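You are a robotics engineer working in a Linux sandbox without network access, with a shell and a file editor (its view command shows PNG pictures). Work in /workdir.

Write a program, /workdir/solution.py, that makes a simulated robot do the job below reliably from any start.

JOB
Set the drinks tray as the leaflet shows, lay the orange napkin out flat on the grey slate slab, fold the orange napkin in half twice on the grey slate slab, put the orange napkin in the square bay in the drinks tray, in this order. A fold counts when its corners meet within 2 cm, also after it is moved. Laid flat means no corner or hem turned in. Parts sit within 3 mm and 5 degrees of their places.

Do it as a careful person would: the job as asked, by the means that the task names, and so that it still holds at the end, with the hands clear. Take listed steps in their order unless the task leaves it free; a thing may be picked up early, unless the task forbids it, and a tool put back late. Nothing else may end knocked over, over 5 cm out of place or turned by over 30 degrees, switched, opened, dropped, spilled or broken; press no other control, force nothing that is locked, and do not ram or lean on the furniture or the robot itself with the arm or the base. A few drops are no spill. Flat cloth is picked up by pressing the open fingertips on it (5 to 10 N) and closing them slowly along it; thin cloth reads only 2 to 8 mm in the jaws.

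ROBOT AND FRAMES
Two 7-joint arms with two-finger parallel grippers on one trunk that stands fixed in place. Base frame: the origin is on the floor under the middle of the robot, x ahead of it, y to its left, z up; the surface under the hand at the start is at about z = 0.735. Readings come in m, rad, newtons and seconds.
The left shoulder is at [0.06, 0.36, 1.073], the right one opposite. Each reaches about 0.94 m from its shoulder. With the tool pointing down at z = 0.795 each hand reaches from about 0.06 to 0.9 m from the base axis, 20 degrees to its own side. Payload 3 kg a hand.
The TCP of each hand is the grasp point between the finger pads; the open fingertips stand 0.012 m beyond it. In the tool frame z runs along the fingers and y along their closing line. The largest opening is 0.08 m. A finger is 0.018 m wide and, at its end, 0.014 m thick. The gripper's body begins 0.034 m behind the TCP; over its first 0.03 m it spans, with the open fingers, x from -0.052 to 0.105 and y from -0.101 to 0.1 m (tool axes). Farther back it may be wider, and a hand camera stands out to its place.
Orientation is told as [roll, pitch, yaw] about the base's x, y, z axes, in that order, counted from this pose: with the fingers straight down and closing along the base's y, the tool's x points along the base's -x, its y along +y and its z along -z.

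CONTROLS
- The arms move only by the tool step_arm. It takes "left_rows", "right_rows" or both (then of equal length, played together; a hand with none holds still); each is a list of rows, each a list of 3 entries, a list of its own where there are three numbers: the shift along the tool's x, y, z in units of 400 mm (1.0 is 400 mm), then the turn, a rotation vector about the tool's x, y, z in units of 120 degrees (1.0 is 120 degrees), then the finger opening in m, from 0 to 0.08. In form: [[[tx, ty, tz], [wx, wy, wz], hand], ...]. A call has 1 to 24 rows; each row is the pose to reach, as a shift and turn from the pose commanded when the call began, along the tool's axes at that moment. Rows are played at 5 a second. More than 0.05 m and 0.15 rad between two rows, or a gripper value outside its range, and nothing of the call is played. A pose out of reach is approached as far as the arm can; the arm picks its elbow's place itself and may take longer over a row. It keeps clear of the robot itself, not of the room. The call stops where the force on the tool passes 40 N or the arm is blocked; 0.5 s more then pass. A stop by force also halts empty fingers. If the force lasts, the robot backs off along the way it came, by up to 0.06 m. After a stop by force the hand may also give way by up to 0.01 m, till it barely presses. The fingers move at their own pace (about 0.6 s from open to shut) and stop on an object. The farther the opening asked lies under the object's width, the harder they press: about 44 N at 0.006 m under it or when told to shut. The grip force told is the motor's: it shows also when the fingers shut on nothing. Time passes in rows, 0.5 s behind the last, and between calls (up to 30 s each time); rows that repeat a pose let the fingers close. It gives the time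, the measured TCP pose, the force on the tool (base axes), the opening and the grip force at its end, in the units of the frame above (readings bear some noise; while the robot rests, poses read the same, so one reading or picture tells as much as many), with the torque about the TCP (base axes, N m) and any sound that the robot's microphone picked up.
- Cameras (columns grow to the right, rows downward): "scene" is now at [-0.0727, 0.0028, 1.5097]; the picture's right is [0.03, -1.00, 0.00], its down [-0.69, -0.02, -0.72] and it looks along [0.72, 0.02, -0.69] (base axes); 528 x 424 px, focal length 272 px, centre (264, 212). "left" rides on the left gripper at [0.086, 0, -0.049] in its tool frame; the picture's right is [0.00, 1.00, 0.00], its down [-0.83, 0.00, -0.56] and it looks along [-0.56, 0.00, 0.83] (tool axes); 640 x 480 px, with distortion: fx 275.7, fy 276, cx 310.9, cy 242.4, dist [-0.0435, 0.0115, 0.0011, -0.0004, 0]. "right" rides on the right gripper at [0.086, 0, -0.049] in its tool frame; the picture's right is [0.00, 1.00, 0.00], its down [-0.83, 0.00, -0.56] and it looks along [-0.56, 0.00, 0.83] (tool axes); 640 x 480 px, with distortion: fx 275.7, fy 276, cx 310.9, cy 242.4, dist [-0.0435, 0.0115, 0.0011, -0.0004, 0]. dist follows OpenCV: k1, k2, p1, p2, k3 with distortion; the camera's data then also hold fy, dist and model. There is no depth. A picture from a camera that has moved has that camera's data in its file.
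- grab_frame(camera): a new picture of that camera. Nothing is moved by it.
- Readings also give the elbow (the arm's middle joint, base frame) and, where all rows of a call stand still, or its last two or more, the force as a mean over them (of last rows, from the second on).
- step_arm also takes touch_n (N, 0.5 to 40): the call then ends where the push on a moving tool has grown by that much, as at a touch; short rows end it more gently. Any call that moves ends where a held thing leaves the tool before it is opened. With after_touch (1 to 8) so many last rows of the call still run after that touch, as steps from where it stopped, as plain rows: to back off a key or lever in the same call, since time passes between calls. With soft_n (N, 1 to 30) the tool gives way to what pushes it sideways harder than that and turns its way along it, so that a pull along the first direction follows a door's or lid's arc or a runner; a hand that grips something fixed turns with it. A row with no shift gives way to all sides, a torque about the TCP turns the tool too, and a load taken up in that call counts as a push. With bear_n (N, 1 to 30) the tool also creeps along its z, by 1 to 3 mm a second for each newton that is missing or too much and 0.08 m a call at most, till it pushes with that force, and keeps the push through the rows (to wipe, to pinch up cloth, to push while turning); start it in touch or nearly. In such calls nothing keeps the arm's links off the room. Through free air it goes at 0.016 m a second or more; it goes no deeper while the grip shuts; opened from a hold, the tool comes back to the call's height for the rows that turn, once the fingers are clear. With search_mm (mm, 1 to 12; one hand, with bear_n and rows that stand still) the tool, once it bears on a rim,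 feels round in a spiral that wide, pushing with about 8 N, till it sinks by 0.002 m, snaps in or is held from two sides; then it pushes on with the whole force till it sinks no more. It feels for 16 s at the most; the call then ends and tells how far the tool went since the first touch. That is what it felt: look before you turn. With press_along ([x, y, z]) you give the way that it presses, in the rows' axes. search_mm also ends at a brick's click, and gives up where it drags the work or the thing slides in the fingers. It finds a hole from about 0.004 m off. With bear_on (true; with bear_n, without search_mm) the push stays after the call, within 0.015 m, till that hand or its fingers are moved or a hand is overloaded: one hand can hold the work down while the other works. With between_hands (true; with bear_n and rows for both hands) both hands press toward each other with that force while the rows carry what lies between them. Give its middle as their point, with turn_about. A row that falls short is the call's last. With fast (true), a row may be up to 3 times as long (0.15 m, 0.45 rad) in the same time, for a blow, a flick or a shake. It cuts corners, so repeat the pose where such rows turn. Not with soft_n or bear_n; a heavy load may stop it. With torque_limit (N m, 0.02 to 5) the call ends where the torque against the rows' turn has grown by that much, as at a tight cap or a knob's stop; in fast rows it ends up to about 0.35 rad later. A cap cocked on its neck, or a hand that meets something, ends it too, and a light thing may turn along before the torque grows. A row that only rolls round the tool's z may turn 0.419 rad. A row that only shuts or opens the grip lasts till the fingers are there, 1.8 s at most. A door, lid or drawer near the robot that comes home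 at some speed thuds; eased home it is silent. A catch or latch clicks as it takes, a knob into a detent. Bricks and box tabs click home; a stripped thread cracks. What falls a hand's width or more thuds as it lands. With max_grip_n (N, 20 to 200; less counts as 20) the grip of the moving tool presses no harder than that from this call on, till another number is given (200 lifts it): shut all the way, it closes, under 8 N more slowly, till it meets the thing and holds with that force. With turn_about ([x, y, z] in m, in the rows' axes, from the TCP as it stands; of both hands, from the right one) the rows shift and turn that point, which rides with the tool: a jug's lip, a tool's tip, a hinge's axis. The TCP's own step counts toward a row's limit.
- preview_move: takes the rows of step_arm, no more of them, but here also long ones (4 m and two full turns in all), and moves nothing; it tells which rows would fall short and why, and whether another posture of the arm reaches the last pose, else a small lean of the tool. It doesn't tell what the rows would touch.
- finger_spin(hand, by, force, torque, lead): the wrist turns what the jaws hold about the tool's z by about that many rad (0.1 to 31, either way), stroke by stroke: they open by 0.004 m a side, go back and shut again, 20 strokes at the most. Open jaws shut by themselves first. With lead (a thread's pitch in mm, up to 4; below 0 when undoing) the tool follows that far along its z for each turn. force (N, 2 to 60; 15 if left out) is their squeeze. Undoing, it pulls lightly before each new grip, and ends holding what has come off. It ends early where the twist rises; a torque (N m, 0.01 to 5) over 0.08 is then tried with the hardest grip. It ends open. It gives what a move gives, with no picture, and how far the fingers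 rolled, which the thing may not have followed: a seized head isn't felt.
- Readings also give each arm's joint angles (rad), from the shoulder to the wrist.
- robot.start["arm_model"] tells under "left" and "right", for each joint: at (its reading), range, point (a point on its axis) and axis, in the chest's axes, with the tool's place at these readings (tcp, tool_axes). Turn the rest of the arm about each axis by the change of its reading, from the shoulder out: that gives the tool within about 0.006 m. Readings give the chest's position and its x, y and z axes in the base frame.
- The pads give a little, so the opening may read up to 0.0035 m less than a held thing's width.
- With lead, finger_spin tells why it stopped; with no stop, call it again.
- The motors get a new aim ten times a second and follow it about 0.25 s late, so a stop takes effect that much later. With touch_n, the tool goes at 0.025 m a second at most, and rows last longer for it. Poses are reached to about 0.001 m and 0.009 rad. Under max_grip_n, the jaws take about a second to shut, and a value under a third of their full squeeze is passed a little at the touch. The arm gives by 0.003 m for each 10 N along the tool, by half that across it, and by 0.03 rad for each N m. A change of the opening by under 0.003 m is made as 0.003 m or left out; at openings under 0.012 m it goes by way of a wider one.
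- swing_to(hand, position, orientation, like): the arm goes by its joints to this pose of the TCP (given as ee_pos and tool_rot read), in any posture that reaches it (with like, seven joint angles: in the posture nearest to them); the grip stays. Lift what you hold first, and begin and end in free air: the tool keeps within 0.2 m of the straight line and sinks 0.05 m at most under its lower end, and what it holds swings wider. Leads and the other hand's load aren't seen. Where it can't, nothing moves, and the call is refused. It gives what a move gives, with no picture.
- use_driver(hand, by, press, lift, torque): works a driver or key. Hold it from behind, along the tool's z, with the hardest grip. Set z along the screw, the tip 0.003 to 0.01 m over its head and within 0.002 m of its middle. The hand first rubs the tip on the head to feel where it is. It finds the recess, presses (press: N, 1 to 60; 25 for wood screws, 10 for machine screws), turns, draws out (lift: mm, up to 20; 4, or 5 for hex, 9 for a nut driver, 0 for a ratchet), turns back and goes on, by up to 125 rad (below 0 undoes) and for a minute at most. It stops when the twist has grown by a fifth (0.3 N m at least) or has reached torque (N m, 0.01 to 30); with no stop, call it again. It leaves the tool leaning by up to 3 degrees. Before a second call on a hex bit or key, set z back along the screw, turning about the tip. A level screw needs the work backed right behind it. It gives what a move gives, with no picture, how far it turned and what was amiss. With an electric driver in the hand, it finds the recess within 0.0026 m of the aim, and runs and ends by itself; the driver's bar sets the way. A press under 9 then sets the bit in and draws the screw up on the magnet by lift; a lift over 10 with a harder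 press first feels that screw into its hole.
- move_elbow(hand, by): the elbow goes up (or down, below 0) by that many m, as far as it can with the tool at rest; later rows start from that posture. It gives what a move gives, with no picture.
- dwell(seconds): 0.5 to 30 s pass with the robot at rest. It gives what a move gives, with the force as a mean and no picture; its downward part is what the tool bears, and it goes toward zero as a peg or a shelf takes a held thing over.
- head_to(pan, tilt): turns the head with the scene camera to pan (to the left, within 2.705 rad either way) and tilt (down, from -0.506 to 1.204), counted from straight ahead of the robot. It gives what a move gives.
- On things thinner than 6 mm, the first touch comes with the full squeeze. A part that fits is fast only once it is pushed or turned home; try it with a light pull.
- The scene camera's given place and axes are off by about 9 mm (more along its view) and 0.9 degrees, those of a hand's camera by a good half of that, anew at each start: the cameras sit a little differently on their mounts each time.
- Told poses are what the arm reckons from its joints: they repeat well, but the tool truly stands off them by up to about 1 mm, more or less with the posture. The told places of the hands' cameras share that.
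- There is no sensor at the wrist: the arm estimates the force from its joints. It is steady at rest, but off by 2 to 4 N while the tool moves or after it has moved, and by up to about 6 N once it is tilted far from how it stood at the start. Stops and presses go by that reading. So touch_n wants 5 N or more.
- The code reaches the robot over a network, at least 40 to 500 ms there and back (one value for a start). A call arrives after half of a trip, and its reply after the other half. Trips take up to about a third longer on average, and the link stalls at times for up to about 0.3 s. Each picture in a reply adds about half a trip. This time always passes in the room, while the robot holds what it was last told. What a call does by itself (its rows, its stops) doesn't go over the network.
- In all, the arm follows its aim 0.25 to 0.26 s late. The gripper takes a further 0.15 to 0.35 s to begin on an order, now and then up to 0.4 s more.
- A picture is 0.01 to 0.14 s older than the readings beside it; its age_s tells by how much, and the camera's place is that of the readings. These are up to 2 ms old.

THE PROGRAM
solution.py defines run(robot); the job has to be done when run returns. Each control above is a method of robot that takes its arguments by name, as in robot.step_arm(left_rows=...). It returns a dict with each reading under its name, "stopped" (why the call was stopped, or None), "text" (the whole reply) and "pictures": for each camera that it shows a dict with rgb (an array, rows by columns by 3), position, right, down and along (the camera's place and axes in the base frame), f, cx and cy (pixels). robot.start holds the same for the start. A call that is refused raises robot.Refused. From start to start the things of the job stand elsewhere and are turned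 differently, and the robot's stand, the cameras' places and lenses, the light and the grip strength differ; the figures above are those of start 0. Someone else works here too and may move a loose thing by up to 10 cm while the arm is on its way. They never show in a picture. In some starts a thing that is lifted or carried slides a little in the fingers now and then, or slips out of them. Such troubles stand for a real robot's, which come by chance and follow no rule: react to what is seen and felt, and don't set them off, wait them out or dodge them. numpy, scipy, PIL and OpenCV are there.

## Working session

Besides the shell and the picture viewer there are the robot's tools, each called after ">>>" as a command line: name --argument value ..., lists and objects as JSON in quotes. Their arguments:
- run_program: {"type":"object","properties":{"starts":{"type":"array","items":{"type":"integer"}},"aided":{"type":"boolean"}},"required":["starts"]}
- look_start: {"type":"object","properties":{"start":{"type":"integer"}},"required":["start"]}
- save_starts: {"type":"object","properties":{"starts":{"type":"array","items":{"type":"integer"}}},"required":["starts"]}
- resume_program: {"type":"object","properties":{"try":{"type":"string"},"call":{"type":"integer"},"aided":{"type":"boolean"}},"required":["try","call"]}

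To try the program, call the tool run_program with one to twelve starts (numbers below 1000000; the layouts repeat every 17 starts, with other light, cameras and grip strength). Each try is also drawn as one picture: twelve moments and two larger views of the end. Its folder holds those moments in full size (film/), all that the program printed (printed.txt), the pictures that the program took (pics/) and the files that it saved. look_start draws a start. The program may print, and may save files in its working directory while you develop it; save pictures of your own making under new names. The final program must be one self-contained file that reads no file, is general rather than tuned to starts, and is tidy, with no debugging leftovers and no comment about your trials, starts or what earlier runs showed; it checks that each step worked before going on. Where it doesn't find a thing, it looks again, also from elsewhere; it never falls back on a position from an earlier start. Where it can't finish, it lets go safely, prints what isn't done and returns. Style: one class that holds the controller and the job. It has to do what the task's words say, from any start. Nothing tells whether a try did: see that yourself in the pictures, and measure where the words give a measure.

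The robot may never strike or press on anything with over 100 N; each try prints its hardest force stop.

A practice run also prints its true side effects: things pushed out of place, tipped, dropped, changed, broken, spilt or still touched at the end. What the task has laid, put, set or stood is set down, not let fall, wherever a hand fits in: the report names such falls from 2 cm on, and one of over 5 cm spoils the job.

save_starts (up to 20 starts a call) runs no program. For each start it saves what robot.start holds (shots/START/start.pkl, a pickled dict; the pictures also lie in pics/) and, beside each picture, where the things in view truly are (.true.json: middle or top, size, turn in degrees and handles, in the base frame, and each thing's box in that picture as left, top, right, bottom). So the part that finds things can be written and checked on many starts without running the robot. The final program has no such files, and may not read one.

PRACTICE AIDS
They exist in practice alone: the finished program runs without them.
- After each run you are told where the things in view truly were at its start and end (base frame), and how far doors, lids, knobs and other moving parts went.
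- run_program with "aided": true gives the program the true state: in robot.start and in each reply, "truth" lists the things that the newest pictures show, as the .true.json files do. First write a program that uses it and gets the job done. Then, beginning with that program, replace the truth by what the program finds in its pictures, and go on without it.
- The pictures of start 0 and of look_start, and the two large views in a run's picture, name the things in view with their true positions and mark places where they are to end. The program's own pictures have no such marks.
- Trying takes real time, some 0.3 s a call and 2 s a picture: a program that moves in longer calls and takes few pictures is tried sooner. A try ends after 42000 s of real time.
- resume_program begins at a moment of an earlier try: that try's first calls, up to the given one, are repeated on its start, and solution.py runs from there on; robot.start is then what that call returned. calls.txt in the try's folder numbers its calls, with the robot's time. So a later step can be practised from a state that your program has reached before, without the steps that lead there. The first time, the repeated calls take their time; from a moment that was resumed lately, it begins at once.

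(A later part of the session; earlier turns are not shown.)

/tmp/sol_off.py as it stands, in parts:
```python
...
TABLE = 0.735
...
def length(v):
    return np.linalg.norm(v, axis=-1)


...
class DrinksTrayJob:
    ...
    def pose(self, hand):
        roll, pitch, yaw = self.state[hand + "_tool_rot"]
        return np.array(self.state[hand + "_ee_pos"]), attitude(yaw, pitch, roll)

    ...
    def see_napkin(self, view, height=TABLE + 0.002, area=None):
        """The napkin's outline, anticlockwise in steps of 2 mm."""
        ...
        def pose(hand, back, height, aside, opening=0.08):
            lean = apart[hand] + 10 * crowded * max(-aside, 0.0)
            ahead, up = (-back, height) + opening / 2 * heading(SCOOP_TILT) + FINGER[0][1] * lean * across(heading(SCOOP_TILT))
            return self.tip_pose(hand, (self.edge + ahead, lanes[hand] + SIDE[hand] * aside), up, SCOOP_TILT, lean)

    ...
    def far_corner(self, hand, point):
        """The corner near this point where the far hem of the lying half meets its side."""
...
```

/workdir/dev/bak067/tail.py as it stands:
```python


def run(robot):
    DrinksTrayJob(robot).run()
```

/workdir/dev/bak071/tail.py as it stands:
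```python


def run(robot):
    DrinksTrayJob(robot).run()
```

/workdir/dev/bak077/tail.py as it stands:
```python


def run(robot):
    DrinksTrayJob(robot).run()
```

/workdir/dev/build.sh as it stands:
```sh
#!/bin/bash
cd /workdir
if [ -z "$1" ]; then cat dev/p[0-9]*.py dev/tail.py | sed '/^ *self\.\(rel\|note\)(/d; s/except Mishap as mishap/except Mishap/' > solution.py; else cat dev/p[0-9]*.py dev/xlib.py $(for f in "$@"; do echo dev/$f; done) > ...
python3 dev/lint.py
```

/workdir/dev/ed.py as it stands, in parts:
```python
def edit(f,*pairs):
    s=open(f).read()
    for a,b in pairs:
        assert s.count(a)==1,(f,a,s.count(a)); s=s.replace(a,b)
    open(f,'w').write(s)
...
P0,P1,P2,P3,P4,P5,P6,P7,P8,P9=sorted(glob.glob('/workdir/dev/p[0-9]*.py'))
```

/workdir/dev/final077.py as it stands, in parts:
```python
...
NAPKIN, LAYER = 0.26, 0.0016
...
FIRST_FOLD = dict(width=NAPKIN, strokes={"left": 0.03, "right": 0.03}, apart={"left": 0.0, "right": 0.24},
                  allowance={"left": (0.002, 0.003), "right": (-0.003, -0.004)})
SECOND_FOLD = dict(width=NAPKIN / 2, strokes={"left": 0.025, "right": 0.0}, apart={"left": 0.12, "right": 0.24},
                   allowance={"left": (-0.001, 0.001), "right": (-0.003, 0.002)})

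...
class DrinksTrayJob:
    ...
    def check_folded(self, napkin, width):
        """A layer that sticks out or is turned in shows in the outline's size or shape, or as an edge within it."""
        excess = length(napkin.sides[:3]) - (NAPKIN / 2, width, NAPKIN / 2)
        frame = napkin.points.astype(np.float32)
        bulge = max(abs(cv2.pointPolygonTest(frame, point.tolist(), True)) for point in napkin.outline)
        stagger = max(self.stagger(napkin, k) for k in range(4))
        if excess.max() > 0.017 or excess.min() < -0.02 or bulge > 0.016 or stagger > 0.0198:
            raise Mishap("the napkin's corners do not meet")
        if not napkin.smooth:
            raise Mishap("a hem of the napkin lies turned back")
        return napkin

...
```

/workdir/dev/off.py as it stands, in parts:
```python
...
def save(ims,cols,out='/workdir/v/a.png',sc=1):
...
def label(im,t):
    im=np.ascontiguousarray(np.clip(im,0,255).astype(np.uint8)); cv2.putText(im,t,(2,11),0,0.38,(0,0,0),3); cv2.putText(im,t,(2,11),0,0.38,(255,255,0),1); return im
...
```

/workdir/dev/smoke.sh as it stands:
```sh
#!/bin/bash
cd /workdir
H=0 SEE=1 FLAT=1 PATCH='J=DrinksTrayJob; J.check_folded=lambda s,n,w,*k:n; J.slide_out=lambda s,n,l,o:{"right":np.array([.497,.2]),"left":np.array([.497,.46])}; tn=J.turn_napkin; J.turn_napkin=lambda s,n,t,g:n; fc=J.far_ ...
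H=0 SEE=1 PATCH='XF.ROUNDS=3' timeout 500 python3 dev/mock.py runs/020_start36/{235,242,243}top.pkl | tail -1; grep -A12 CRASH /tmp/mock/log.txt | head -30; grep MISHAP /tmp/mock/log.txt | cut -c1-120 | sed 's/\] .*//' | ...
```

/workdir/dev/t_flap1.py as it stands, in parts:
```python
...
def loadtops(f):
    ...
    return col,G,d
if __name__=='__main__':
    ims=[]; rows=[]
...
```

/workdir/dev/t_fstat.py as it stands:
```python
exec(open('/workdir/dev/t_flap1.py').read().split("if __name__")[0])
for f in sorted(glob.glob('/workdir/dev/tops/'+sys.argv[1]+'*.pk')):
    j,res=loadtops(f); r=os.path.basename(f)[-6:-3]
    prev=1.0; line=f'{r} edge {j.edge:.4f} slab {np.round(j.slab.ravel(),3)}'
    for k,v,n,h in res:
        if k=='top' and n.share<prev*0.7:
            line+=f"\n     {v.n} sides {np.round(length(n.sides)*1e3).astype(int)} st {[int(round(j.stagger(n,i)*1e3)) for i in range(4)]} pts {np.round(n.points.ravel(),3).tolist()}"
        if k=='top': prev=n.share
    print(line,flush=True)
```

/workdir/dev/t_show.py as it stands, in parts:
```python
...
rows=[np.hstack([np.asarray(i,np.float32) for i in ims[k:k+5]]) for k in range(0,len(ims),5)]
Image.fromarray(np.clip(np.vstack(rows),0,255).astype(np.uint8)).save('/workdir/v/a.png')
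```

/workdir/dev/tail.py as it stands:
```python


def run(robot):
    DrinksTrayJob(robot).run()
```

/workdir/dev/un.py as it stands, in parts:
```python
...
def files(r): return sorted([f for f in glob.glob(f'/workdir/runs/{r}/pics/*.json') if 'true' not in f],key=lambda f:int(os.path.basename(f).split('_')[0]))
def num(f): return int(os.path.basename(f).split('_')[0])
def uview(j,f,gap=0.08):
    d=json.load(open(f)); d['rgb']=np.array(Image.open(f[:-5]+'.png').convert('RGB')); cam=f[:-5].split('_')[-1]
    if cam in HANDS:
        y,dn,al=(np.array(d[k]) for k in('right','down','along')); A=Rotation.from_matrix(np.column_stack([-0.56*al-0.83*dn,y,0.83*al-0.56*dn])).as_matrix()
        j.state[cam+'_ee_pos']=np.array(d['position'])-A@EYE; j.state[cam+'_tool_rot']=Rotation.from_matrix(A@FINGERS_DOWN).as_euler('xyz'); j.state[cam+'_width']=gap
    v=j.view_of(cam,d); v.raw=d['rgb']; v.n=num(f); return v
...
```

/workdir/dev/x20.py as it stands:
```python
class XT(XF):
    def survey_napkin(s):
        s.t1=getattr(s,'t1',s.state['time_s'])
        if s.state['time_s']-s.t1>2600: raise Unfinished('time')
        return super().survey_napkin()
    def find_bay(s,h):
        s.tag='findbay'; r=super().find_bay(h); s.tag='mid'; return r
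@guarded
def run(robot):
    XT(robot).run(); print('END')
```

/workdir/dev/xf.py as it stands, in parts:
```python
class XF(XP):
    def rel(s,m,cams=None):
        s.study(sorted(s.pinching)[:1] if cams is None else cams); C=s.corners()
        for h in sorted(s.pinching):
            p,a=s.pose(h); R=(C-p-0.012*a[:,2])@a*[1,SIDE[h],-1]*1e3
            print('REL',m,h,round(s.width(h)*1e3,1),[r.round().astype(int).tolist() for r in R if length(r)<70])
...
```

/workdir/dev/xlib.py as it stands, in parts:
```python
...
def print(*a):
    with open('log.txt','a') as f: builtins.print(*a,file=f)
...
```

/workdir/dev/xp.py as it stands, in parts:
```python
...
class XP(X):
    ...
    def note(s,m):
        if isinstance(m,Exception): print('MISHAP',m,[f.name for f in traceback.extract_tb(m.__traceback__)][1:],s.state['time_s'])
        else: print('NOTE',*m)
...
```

```bash
cd /workdir; cat > dev/t_apex.py <<'E'
exec(open('/workdir/dev/t_flap1.py').read().split("if __name__")[0])
ims=[]
for f in sorted(glob.glob('/workdir/dev/tops/077*.pk')):
    r=os.path.basename(f)[:-3]; j,res=loadtops(f); F=files(r)
    prev=1.0
    for k,v,n,h in res:
        if k=='top' and n.share<prev*0.7 and length(n.sides)[1]>0.2:
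            i=[num(x) for x in F].index(v.n)
            cand=[x for x in F[max(i-4,0):i]]
            rr=[x for x in cand if x.endswith('right.json')]
            if not rr: continue
            ir=F.index(rr[-1]); out=''
            for hand,ff in (('left',F[ir-1]),('right',F[ir])):
                w=uview(j,ff,0.0); p=j.pose(hand)[0]
                g=j.see_napkin(w,TABLE+0.004); 
                j.look=lambda hand,w=w: w
                pt=np.array([j.slab[0,0]+0.138,n.points[2 if hand=='left' else 1][1]])
                try: goal=j.far_corner(hand,pt)
                except Exception as e: goal=np.zeros(2)
                top=n.points[2 if hand=='left' else 1]
                out+=f' {hand} tcp {np.round(p,3)} goal {np.round(goal,3)} seen-goal {np.round((top-goal)*1e3).astype(int)}'
                if hand=='left': ims.append(label(w.raw[120:480,130:510].astype(np.float32),f'{r[-3:]} {w.n} {np.round((top-goal)*1e3).astype(int)}'))
            print(r[-3:],v.n,np.round(length(n.sides)*1e3).astype(int)[[0,2]],out,flush=True)
        if k=='top': prev=n.share
while len(ims)%5: ims.append(np.zeros_like(ims[0]))
rows=[np.hstack([np.asarray(i,np.float32) for i in ims[k:k+5]]) for k in range(0,len(ims),5)]
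Image.fromarray(np.clip(np.vstack(rows),0,255).astype(np.uint8)).save('/workdir/v/a.png')
E
python3 dev/t_apex.py 2>&1 | cut -c1-220 | tail -30
```

```text
238 434 [133 135]  left tcp [0.554 0.45  0.848] goal [0.68  0.463] seen-goal [6 3] right tcp [0.556 0.214 0.85 ] goal [0.683 0.199] seen-goal [5 2]
239 683 [134 131]  left tcp [0.548 0.415 0.851] goal [0.674 0.431] seen-goal [9 3] right tcp [0.55  0.182 0.851] goal [0.679 0.165] seen-goal [7 6]
240 435 [133 132]  left tcp [0.554 0.364 0.85 ] goal [0.679 0.378] seen-goal [12 -5] right tcp [0.556 0.131 0.849] goal [0.682 0.11 ] seen-goal [7 0]
241 485 [129 133]  left tcp [0.551 0.409 0.849] goal [0.674 0.434] seen-goal [12 -2] right tcp [0.555 0.179 0.849] goal [0.679 0.166] seen-goal [2 3]
242 539 [131 131]  left tcp [0.552 0.413 0.85 ] goal [0.676 0.433] seen-goal [4 1] right tcp [0.553 0.18  0.849] goal [0.677 0.168] seen-goal [ 2 -1]
243 602 [136 138]  left tcp [0.555 0.443 0.849] goal [0.682 0.462] seen-goal [ 8 -9] right tcp [0.548 0.213 0.849] goal [0.69  0.199] seen-goal [4 7]
243 836 [129 124]  left tcp [0.556 0.449 0.849] goal [0.684 0.461] seen-goal [1 3] right tcp [0.551 0.212 0.849] goal [0.678 0.192] seen-goal [2 3]
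243 1131 [132 130]  left tcp [0.555 0.449 0.849] goal [0.682 0.461] seen-goal [0 5] right tcp [0.552 0.212 0.849] goal [0.68  0.193] seen-goal [5 9]
244 491 [136 138]  left tcp [0.556 0.476 0.85 ] goal [0.672 0.486] seen-goal [19  7] right tcp [0.555 0.242 0.849] goal [0.67  0.229] seen-goal [19  1]
244 793 [130 136]  left tcp [0.558 0.476 0.852] goal [0.684 0.491] seen-goal [13 -1] right tcp [0.557 0.242 0.85 ] goal [0.685 0.232] seen-goal [ 1 -8]
244 1151 [130 132]  left tcp [0.556 0.474 0.851] goal [0.68 0.49] seen-goal [5 7] right tcp [0.554 0.242 0.85 ] goal [0.679 0.225] seen-goal [5 3]
245 444 [130 132]  left tcp [0.554 0.397 0.849] goal [0.676 0.405] seen-goal [5 4] right tcp [0.552 0.161 0.848] goal [0.676 0.144] seen-goal [ 6 -4]
246 407 [125 137]  left tcp [0.555 0.447 0.848] goal [0.678 0.454] seen-goal [18 -9] right tcp [0.554 0.212 0.849] goal [0.676 0.195] seen-goal [ -3 -15]
247 536 [131 137]  left tcp [0.553 0.437 0.849] goal [0.676 0.451] seen-goal [13 -5] right tcp [0.554 0.204 0.849] goal [0.679 0.19 ] seen-goal [4 0]
248 453 [130 137]  left tcp [0.554 0.412 0.851] goal [0.68  0.431] seen-goal [ 14 -13] right tcp [0.554 0.18  0.85 ] goal [0.68  0.164] seen-goal [-1 -6]
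249 406 [130 133]  left tcp [0.554 0.411 0.851] goal [0.676 0.424] seen-goal [11 -1] right tcp [0.554 0.178 0.849] goal [0.679 0.167] seen-goal [ 1 -8]
```

View /workdir/v/a.png

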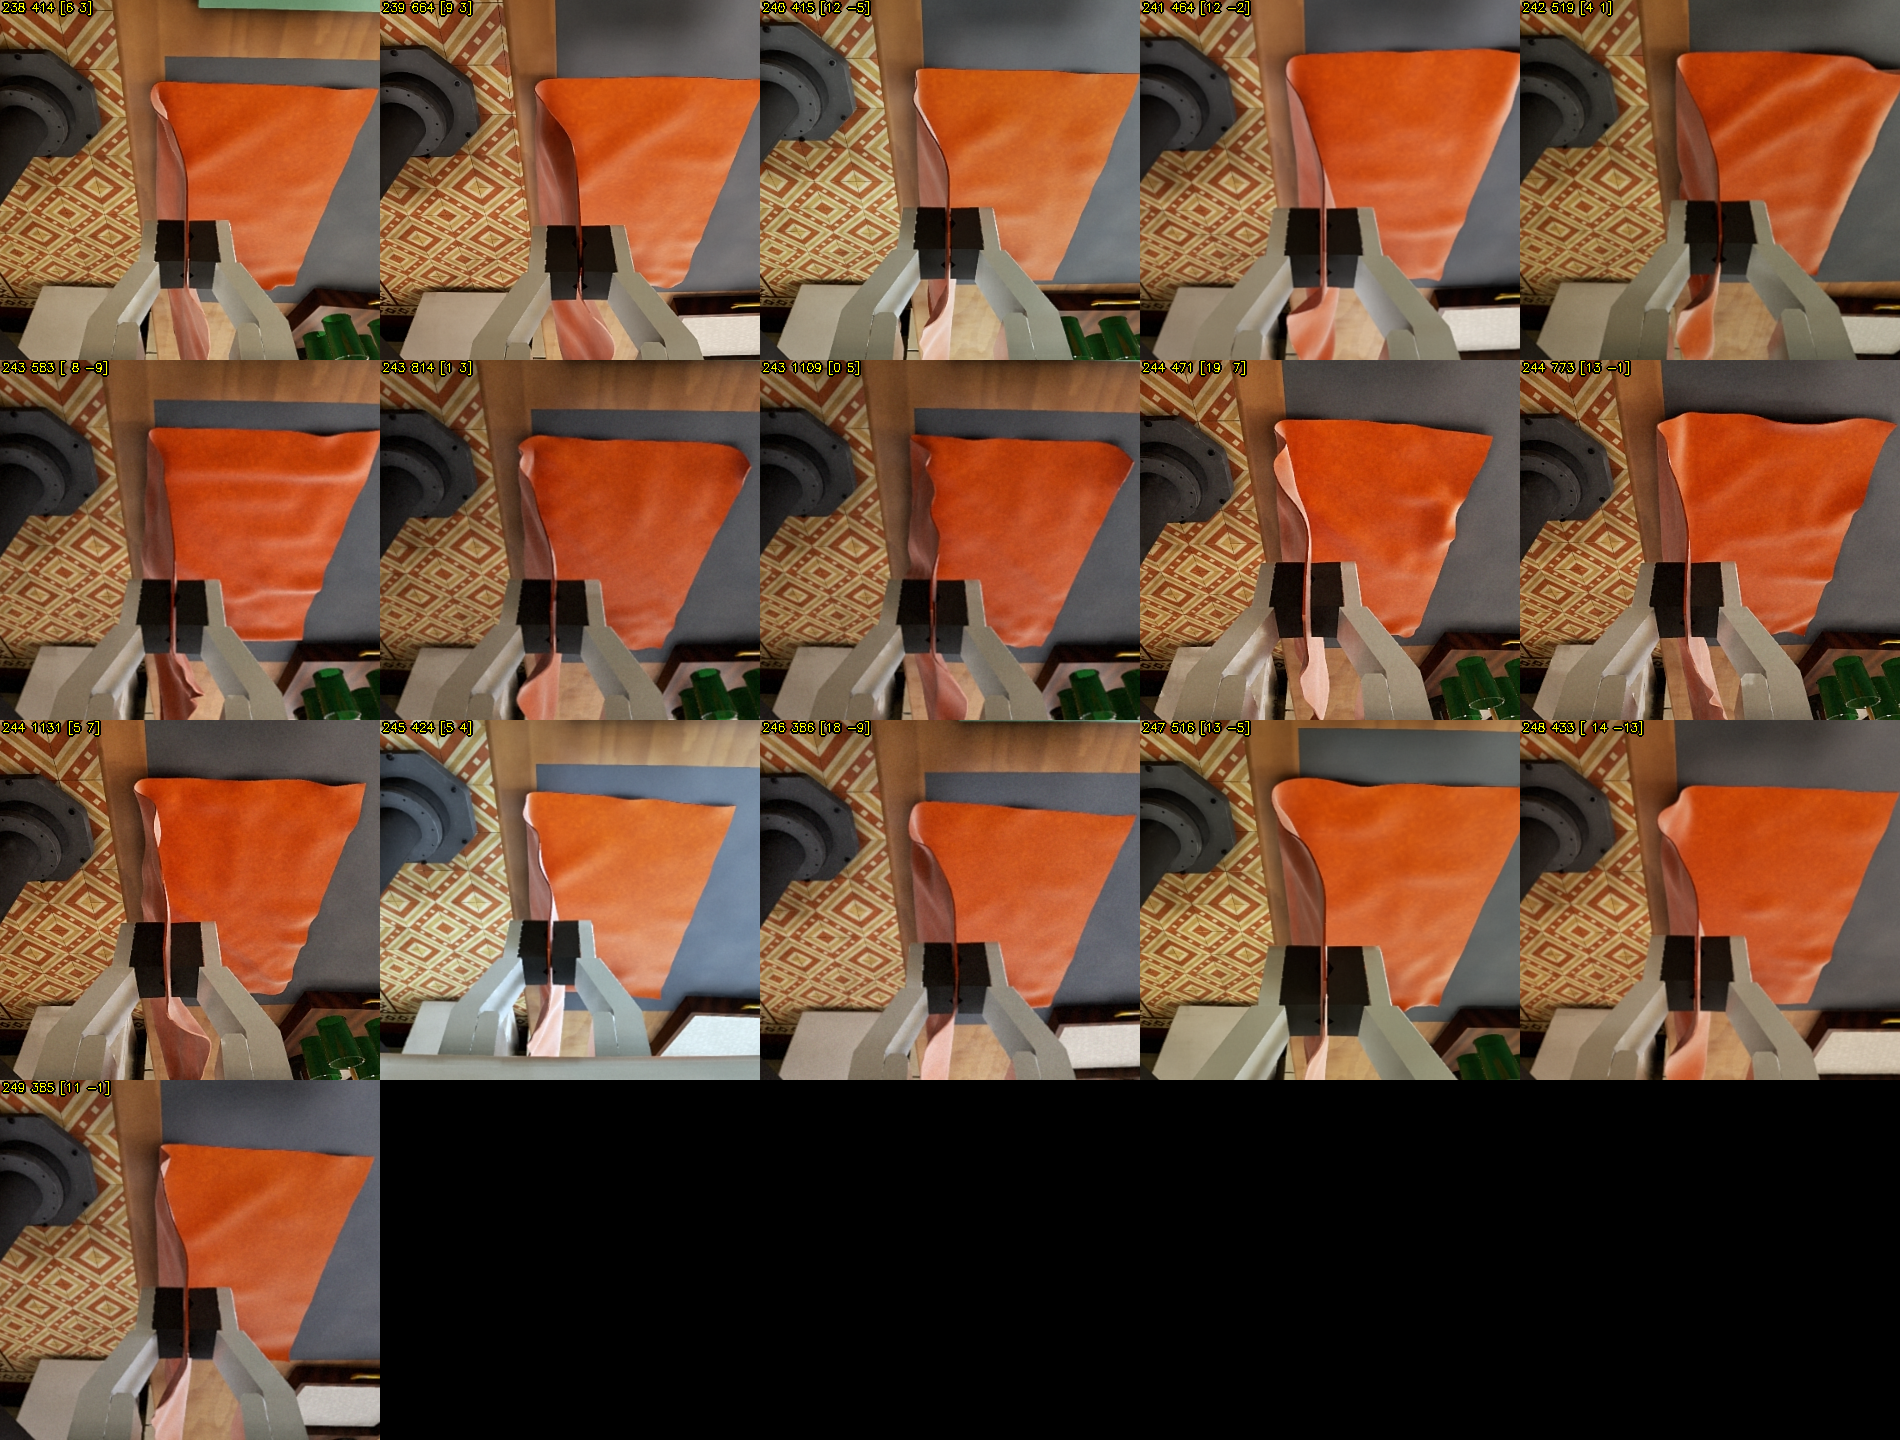

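```bash
cd /workdir; sed -e 's/length(n.sides)\[1\]>0.2/length(n.sides)[1]<0.2/' dev/t_apex.py > dev/t_apex2.py; python3 dev/t_apex2.py 2>&1 | cut -c1-220 | tail -30; ls dev/tops | tr '\n' ' '; python3 dev/t_fstat.py 071 2>&1 | grep -v edge | cut -c1-150
```

```text
238 493 [133 135]  left tcp [0.554 0.317 0.848] goal [0.68  0.343] seen-goal [13 -2] right tcp [0.557 0.214 0.848] goal [0.683 0.209] seen-goal [ 6 -2]
239 521 [150 134]  left tcp [0.486 0.247 1.08 ] goal [0. 0.] seen-goal [703 337] right tcp [ 0.79  -0.355  0.959] goal [0. 0.] seen-goal [719 204]
239 741 [132 128]  left tcp [0.551 0.287 0.848] goal [0.68  0.317] seen-goal [14  2] right tcp [0.556 0.181 0.848] goal [0.687 0.189] seen-goal [-2 -7]
240 487 [136 136]  left tcp [0.557 0.304 0.852] goal [0.679 0.334] seen-goal [12 -1] right tcp [0.557 0.2   0.849] goal [0.685 0.196] seen-goal [13  8]
241 544 [134 131]  left tcp [0.554 0.282 0.851] goal [0.672 0.305] seen-goal [1 8] right tcp [0.557 0.179 0.849] goal [0.678 0.171] seen-goal [ 9 10]
242 598 [131 134]  left tcp [0.551 0.282 0.852] goal [0.676 0.31 ] seen-goal [3 0] right tcp [0.554 0.179 0.849] goal [0.677 0.172] seen-goal [2 5]
243 1188 [134 143]  left tcp [0.553 0.326 0.848] goal [0.68  0.349] seen-goal [15  5] right tcp [0.555 0.219 0.849] goal [0.686 0.214] seen-goal [9 7]
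244 550 [137 135]  left tcp [0.557 0.351 0.849] goal [0.684 0.373] seen-goal [12 12] right tcp [0.558 0.242 0.85 ] goal [0.695 0.242] seen-goal [19  4]
244 850 [135 137]  left tcp [0.556 0.35  0.851] goal [0.684 0.376] seen-goal [10  5] right tcp [0.558 0.242 0.85 ] goal [0.683 0.242] seen-goal [18 12]
244 1207 [132 139]  left tcp [0.557 0.347 0.849] goal [0.683 0.365] seen-goal [10 -1] right tcp [0.555 0.242 0.847] goal [0.683 0.231] seen-goal [5 0]
245 319 [160 139]  left tcp [0.486 0.247 1.08 ] goal [0. 0.] seen-goal [734 292] right tcp [ 0.79  -0.364  0.96 ] goal [0. 0.] seen-goal [727 153]
245 503 [131 132]  left tcp [0.553 0.278 0.849] goal [0.681 0.301] seen-goal [ 5 -2] right tcp [0.554 0.174 0.849] goal [0.679 0.167] seen-goal [ 1 -2]
246 467 [130 135]  left tcp [0.556 0.32  0.849] goal [0.677 0.355] seen-goal [12  2] right tcp [0.56  0.211 0.85 ] goal [0.685 0.223] seen-goal [7 0]
247 594 [136 131]  left tcp [0.551 0.311 0.851] goal [0.678 0.344] seen-goal [14  1] right tcp [0.554 0.205 0.848] goal [0.682 0.211] seen-goal [4 0]
248 513 [137 134]  left tcp [0.553 0.289 0.849] goal [0.676 0.319] seen-goal [12  6] right tcp [0.558 0.179 0.85 ] goal [0.685 0.189] seen-goal [12  3]
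249 465 [135 133]  left tcp [0.553 0.283 0.85 ] goal [0.683 0.31 ] seen-goal [12 -1] right tcp [0.557 0.178 0.848] goal [0.684 0.178] seen-goal [ 5 -4]
058_start190.pk 058_start191.pk 058_start192.pk 058_start193.pk 058_start194.pk 058_start195.pk 058_start196.pk 058_start197.pk 058_start198.pk 058_start199.pk 058_start200.pk 058_start201.pk 063_start202.pk 063_start203.pk 063_start204.pk 063_start205.pk 063_start206.pk 063_start207.pk 063_start208.pk 063_start209.pk 063_start210.pk 063_start211.pk 063_start212.pk 063_start213.pk 067_start214.pk 067_start215.pk 067_start216.pk 067_start217.pk 067_start218.pk 067_start219.pk 067_start220.pk 067_start221.pk 067_start222.pk 067_start223.pk 067_start224.pk 071_start226.pk 071_start227.pk 071_start228.pk 071_start229.pk 071_start230.pk 071_start231.pk 071_start232.pk 071_start233.pk 071_start234.pk 071_start235.pk 071_start236.pk 071_start237.pk 077_start238.pk 077_start239.pk 077_start240.pk 077_start241.pk 077_start242.pk 077_start243.pk 077_start244.pk 077_start245.pk 077_start246.pk 077_start247.pk 077_start248.pk 077_start249.pk      691 sides [131 269 129 269] st [2, 4, 4, 4] pts [0.545, 0.192, 0.676, 0.19, 0.684, 0.459, 0.555, 0.461]
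     749 sides [130 130 132 133] st [6, 2, 8, 4] pts [0.555, 0.206, 0.685, 0.214, 0.681, 0.344, 0.549, 0.339]
     642 sides [130 261 132 271] st [7, 8, 6, 4] pts [0.552, 0.232, 0.681, 0.238, 0.681, 0.5, 0.549, 0.504]
     699 sides [133 131 133 136] st [5, 6, 6, 8] pts [0.547, 0.242, 0.68, 0.253, 0.672, 0.383, 0.54, 0.377]
     310 sides [163 145 135  86] st [51, 4, 51, 2] pts [0.579, 0.216, 0.727, 0.148, 0.731, 0.293, 0.596, 0.301]
     437 sides [132 259 131 272] st [2, 16, 4, 6] pts [0.553, 0.139, 0.686, 0.146, 0.683, 0.405, 0.553, 0.411]
     497 sides [134 132 129 135] st [3, 6, 17, 4] pts [0.563, 0.159, 0.696, 0.176, 0.682, 0.308, 0.554, 0.293]
     473 sides [132 254 134 271] st [4, 14, 4, 4] pts [0.553, 0.184, 0.684, 0.191, 0.687, 0.445, 0.552, 0.455]
     532 sides [135 133 131 133] st [4, 4, 12, 6] pts [0.565, 0.205, 0.697, 0.231, 0.672, 0.361, 0.543, 0.336]
     423 sides [131 259 135 271] st [6, 8, 4, 4] pts [0.547, 0.155, 0.677, 0.158, 0.689, 0.416, 0.554, 0.426]
     482 sides [132 132 133 135] st [4, 4, 6, 6] pts [0.567, 0.167, 0.698, 0.188, 0.681, 0.319, 0.55, 0.301]
     538 sides [130 263 131 265] st [4, 6, 6, 4] pts [0.554, 0.161, 0.684, 0.161, 0.683, 0.424, 0.552, 0.426]
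     597 sides [133 131 132 135] st [4, 4, 9, 4] pts [0.547, 0.174, 0.68, 0.167, 0.689, 0.298, 0.558, 0.308]
     277 sides [159 133 141 224] st [26, 21, 52, 54] pts [0.713, 0.04, 0.834, 0.142, 0.768, 0.257, 0.627, 0.247]
     402 sides [137 252 136 273] st [4, 23, 10, 4] pts [0.557, 0.085, 0.693, 0.095, 0.69, 0.347, 0.554, 0.358]
     536 sides [132 267 131 263] st [6, 4, 4, 4] pts [0.558, 0.097, 0.69, 0.099, 0.686, 0.366, 0.555, 0.361]
     587 sides [135 130 134 135] st [4, 12, 4, 6] pts [0.553, 0.159, 0.688, 0.161, 0.693, 0.291, 0.559, 0.294]
     369 sides [137  96 112  98] st [53, 14, 86, 2] pts [0.67, 0.192, 0.806, 0.175, 0.779, 0.266, 0.669, 0.29]
     640 sides [126 274 130 265] st [4, 2, 4, 4] pts [0.548, 0.082, 0.674, 0.071, 0.687, 0.345, 0.557, 0.347]
     700 sides [129 129 138 136] st [5, 4, 19, 6] pts [0.548, 0.13, 0.677, 0.133, 0.687, 0.262, 0.549, 0.266]
     1233 sides [131 255 133 271] st [5, 6, 12, 6] pts [0.558, 0.088, 0.69, 0.096, 0.693, 0.351, 0.56, 0.36]
     1290 sides [126 139 127 135] st [6, 14, 17, 4] pts [0.558, 0.129, 0.684, 0.137, 0.674, 0.276, 0.548, 0.263]
     318 sides [152 134 142  86] st [79, 8, 58, 6] pts [0.589, 0.369, 0.707, 0.274, 0.758, 0.398, 0.624, 0.448]
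     443 sides [133 259 134 267] st [4, 4, 6, 4] pts [0.55, 0.165, 0.684, 0.163, 0.69, 0.422, 0.557, 0.432]
     503 sides [131 133 129 133] st [6, 8, 10, 8] pts [0.549, 0.176, 0.68, 0.176, 0.684, 0.308, 0.555, 0.308]
     401 sides [132 267 132 267] st [6, 4, 6, 6] pts [0.554, 0.167, 0.686, 0.165, 0.686, 0.432, 0.554, 0.434]
     461 sides [131 132 131 133] st [6, 8, 4, 4] pts [0.548, 0.182, 0.678, 0.173, 0.691, 0.305, 0.56, 0.314]
     479 sides [131 259 132 269] st [6, 14, 2, 4] pts [0.555, 0.157, 0.686, 0.162, 0.684, 0.421, 0.552, 0.426]
     538 sides [134 132 129 135] st [3, 4, 6, 2] pts [0.578, 0.167, 0.709, 0.197, 0.68, 0.326, 0.553, 0.299]
```

View /workdir/v/a.png

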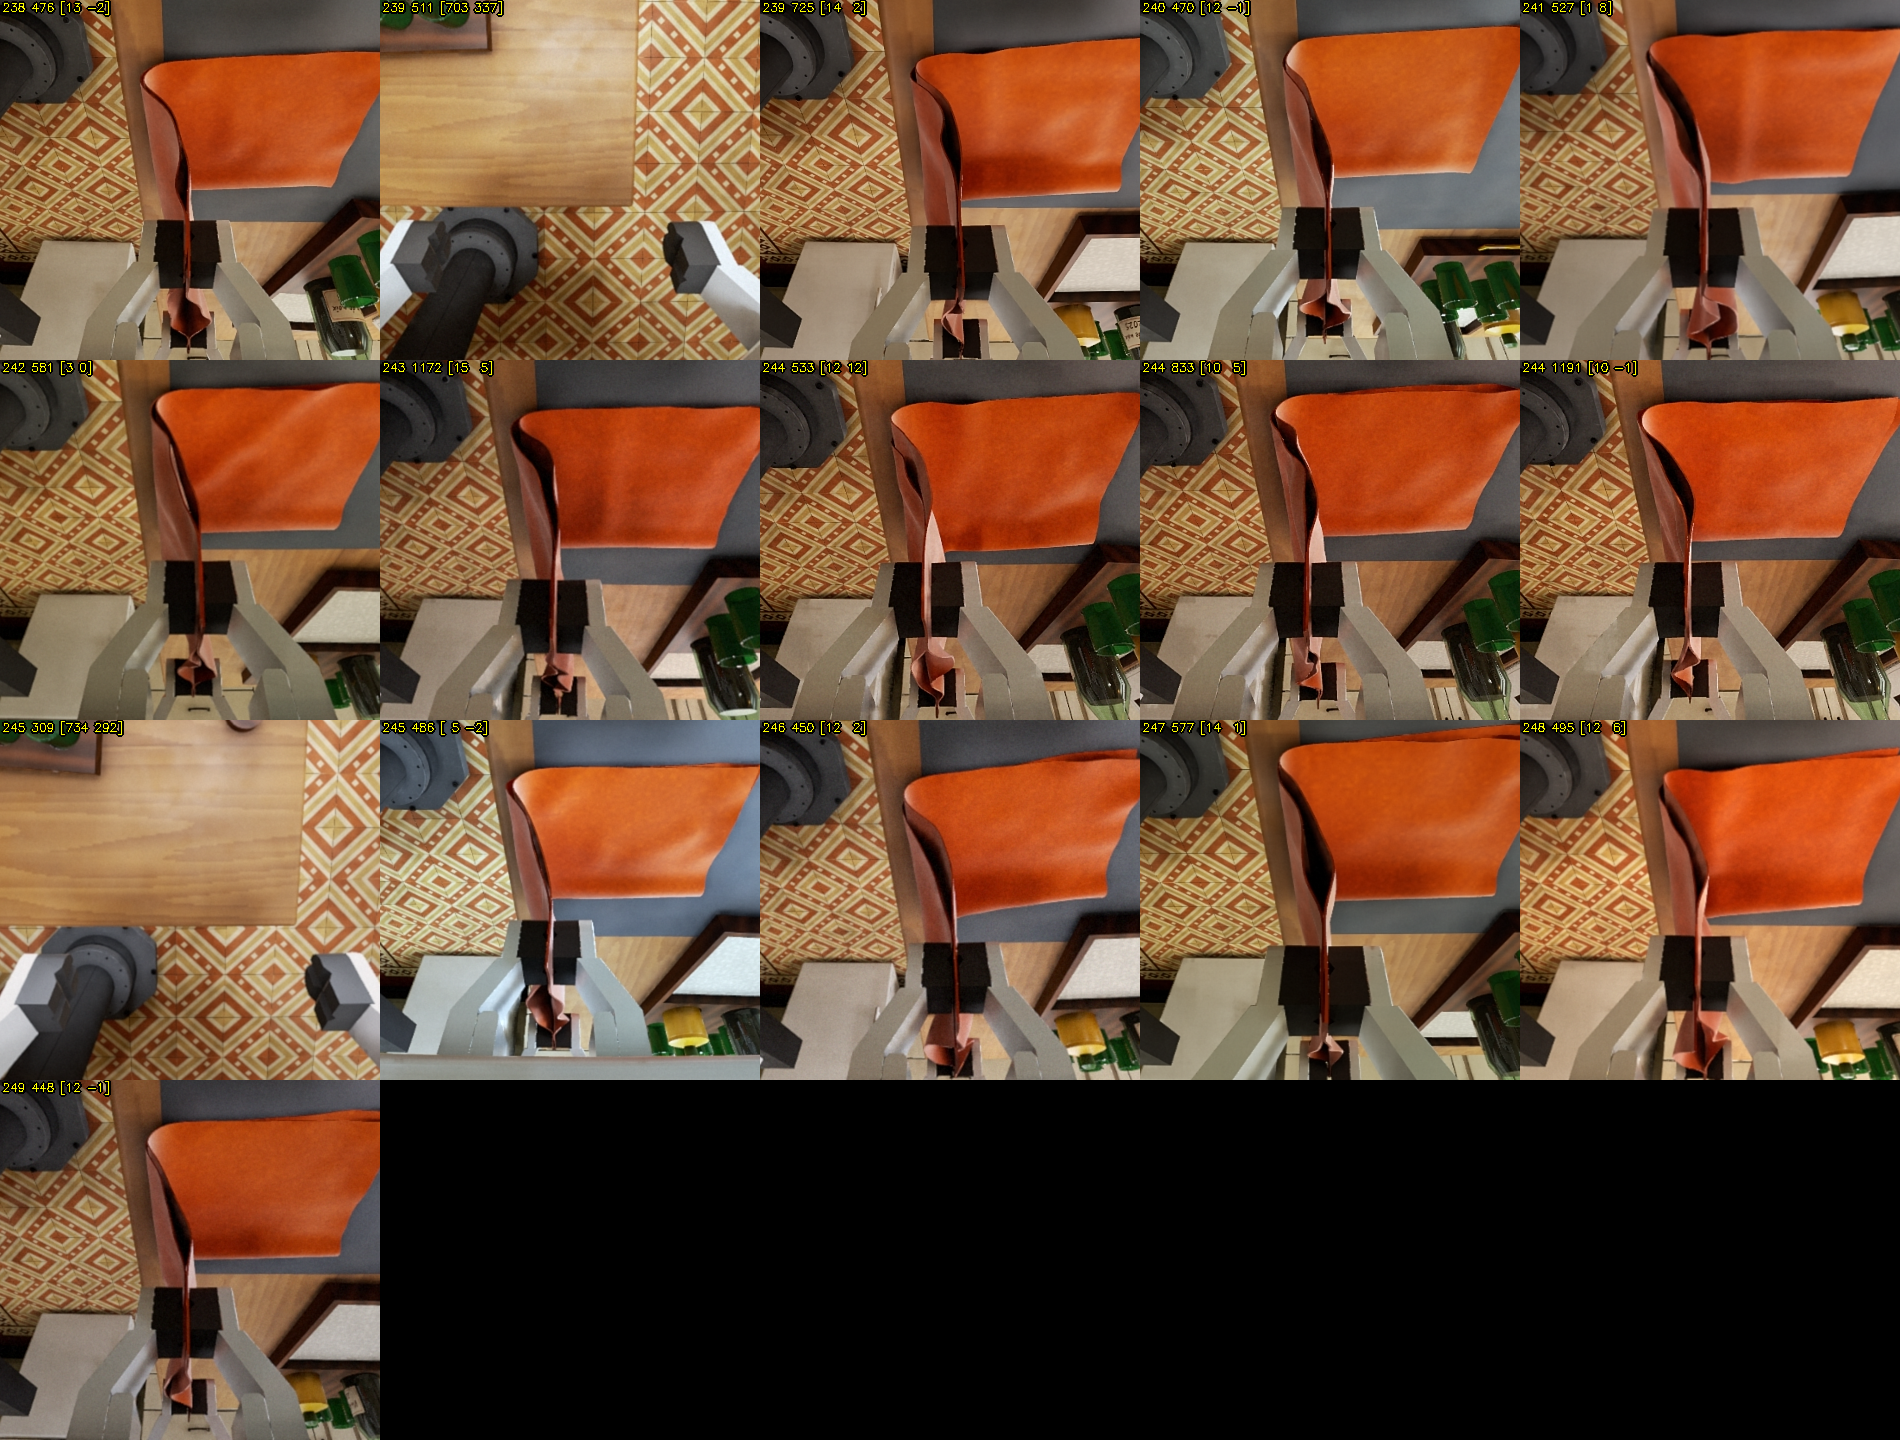

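```bash
cd /workdir; (python3 dev/t_fstat.py 058 > /tmp/a.txt 2>&1; python3 dev/t_fstat.py 067 >> /tmp/a.txt 2>&1) & python3 dev/t_fstat.py 063 > /tmp/b.txt 2>&1; wait; cat /tmp/a.txt /tmp/b.txt | awk '/edge/{printf "\n%s:",$1} /sides/{gsub(/[\[\]]/,""); if ($4>230) printf "  (%s %s)",$3,$5}' | tr '\n' '|' | cut -c1-3000; echo; ls dev/gaps*; python3 dev/gaps.py 2>/dev/null | tr '\n' ';' | cut -c1-600; grep -n "def spread_napkin" -A75 dev/p8_cloth.py
```

```text
|190:  (129 133)|191:  (132 130)|192:  (135 129)|193:  (132 132)|194:  (127 133)|195:  (131 132)  (130 137)|196:  (128 135)|197:  (131 132)|198:  (134 134)|prev=1.0;:|File:|214:  (130 130)|215:  (129 131)|216:  (128 132)  (122 128)  (127 132)  (122 130)|217:  (130 134)|218:  (129 131)|219:  (130 133)|220:  (133 133)|221:  (132 132)|222:  (129 132)|223:  (131 134)|224:  (130 130)|202:  (132 133)|203:  (131 130)|204:  (131 134)|205:  (133 131)|206:  (132 134)|207:  (127 132)|208:  (125 135)|209:  (127 133)|210:  (133 131)|211:  (133 133)|212:  (129 134)|213:  (131 130)

dev/gaps.py
dev/gaps2.py
dev/gaps3.py
166 13.6 12.6;167 10.2 8.9;168 10.8 10.3;169 8.1 5.4;170 11.7 8.5;171 11.4 7.0;172 16.4 11.2;173 8.5 8.5;174 15.5 14.3;175 21.6 19.1;176 10.4 8.6;177 17.3 17.0;
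380:    def spread_napkin(self, folded):
381-        """Open the napkin, lay it down and draw it smooth, as often as it takes to see it lie flat.
382-
383-        The hem by which it was held stays creased and would droop over the table's edge, so that is turned to the right.
384-        """
385-        limits = self.lanes - 0.005
386-        goals = (self.stage[0] - 0.015, np.clip(self.folding_lane(NAPKIN), *(limits + (NAPKIN / 2, -NAPKIN / 2)))) + NAPKIN / 2 * HEMS
387-        drawn = wiped = combed = smoothed = rotated = laid = opened = failed = girth = 0
388-        self.creased_hem = NEAR
389-        while self.state["time_s"] < PATIENCE:
390-            try:
391-                napkin = self.find_napkin()
392-                flat = self.lies_flat(napkin) and (wiped or napkin.whole.all())
393-                rotated = rotated or self.creased_hem == RIGHT
394-                if flat and rotated and self.creased_hem in (RIGHT, NEAR):
395-                    return napkin
396-                sides = length(napkin.sides)
397-                overhung = np.sum(napkin.outline[:, 0] < self.edge + 0.008) > 40
398-                near_hem = napkin.whole[[0, 3]].all() and abs(sides[NEAR] - NAPKIN + 0.005) < 0.02 and not overhung
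399-                by_edge = napkin.outline[:, 0].min() < self.edge + (0.035 if napkin.share > 0.85 else 0.008) and napkin.share > 0.35
400-                # A side that drawing does not lengthen ends in a hem that is curled up.
401-                if smoothed > 1 and combed < 2 and sides.sum() < girth + 0.004 and napkin.whole.all():
402-                    napkin.whole[[sides.argmin(), sides.argmin() - 3]] = False
403-                girth = sides.sum()
404-                if flat:
405-                    drawn = wiped = smoothed = 0
406-                    self.turn_over_edge(napkin, -1 if self.creased_hem == FAR else 1)
407-                elif (by_edge or overhung) and drawn <= overhung:
408-                    drawn += 1
409-                    self.draw_hem(napkin, FAR, goals[FAR])
410-                elif not napkin.whole.all() and napkin.share > 0.88 and not wiped:
411-                    wiped += 1
412-                    self.wipe_corners(napkin)
413-                elif not napkin.whole.all() and napkin.share > 0.9 and combed < 2:
414-                    drawn, wiped, smoothed, combed = 0, 0, 0, combed + 1
415-                    self.turn_over_edge(napkin, (0, -1, 1, 0)[napkin.whole.argmin()])
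416-                elif napkin.whole.all() and napkin.share > 0.7 + 0.07 * smoothed and smoothed < 4:
417-                    smoothed += 1
418-                    k = np.sum((goals - napkin.points - napkin.sides / 2) * HEMS, axis=1).argmax()
419-                    x, y = goals[k] + 0.008 * HEMS[k]
420-                    self.draw_hem(napkin, k, np.array([x, np.clip(y, *limits)]))
421-                elif (near_hem and (opened or not folded) or napkin.share > 0.92) and laid < 2:
422-                    laid += 1
423-                    if self.corner_grip("right", napkin.points[0] + (0.01, 0), across(unit(napkin.sides[NEAR])))[1] is None:
424-                        self.draw_hem(napkin, NEAR, goals[NEAR] + 0.02 * HEMS[NEAR])
425-                        continue
426-                    drawn = wiped = combed = smoothed = rotated = 0
427-                    self.take_near_corners(napkin)
428-                    self.lay_out()
429-                else:
430-                    drawn = wiped = combed = smoothed = rotated = laid = 0
431-                    grip = self.first_grip(napkin, opened * (napkin.share > 0.7) + failed // 2, failed % 2, folded and not opened)
432-                    opened += 1
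433-                    self.open_out(*grip)
434-                    self.lay_out()
435-                failed = 0
436-            except Mishap as mishap:
437-                self.note(mishap)
438-                failed += 1
439-                self.put_down()
440-        raise Unfinished("the napkin does not lie flat")
```

```bash
cd /workdir; cat > /tmp/e.py <<'E'
exec(open('/workdir/dev/ed.py').read())
edit(P0,('allowance={"left": (0.002, 0.003), "right": (-0.003, -0.004)})','allowance={"left": (-0.003, 0.003), "right": (-0.003, -0.004)})'),
        ('allowance={"left": (-0.001, 0.001), "right": (-0.003, 0.002)})','allowance={"left": (-0.005, 0.001), "right": (-0.006, 0.002)})'))
edit(P9,('''        if excess.max() > 0.017 or excess.min() < -0.02 or bulge > 0.016 or stagger > 0.0198:
''','''        # What the first fold is off by adds to the second one's, so it is held to less.
        overshot = width == NAPKIN and excess[[0, 2]].max() > 0.0062
        if overshot or excess.max() > 0.017 or excess.min() < -0.02 or bulge > 0.016 or stagger > 0.0198:
'''))
E
python3 /tmp/e.py; dev/build.sh xp.py xf.py x20.py; timeout 500 dev/smoke.sh 2>/dev/null | grep -v MISHAP | head; dev/build.sh; grep -c "self.note(\|self.rel(\|LANDING" solution.py; diff dev/final077.py solution.py
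```

```text
ok 91 calls 316 s
ok 983 calls 2616 s
0
113c113
<                   allowance={"left": (0.002, 0.003), "right": (-0.003, -0.004)})
---
>                   allowance={"left": (-0.003, 0.003), "right": (-0.003, -0.004)})
115c115
<                    allowance={"left": (-0.001, 0.001), "right": (-0.003, 0.002)})
---
>                    allowance={"left": (-0.005, 0.001), "right": (-0.006, 0.002)})
2036c2036,2038
<         if excess.max() > 0.017 or excess.min() < -0.02 or bulge > 0.016 or stagger > 0.0198:
---
>         # What the first fold is off by adds to the second one's, so it is held to less.
>         overshot = width == NAPKIN and excess[[0, 2]].max() > 0.0062
>         if overshot or excess.max() > 0.017 or excess.min() < -0.02 or bulge > 0.016 or stagger > 0.0198:
```

```bash
cd /workdir; cp solution.py dev/final078.py; mkdir -p dev/bak078; cp dev/p[0-9]*.py dev/tail.py dev/bak078/; rm -rf runs/077_*/pics runs/077_*/film; find runs -type f | wc -l
```

```text
3712
```

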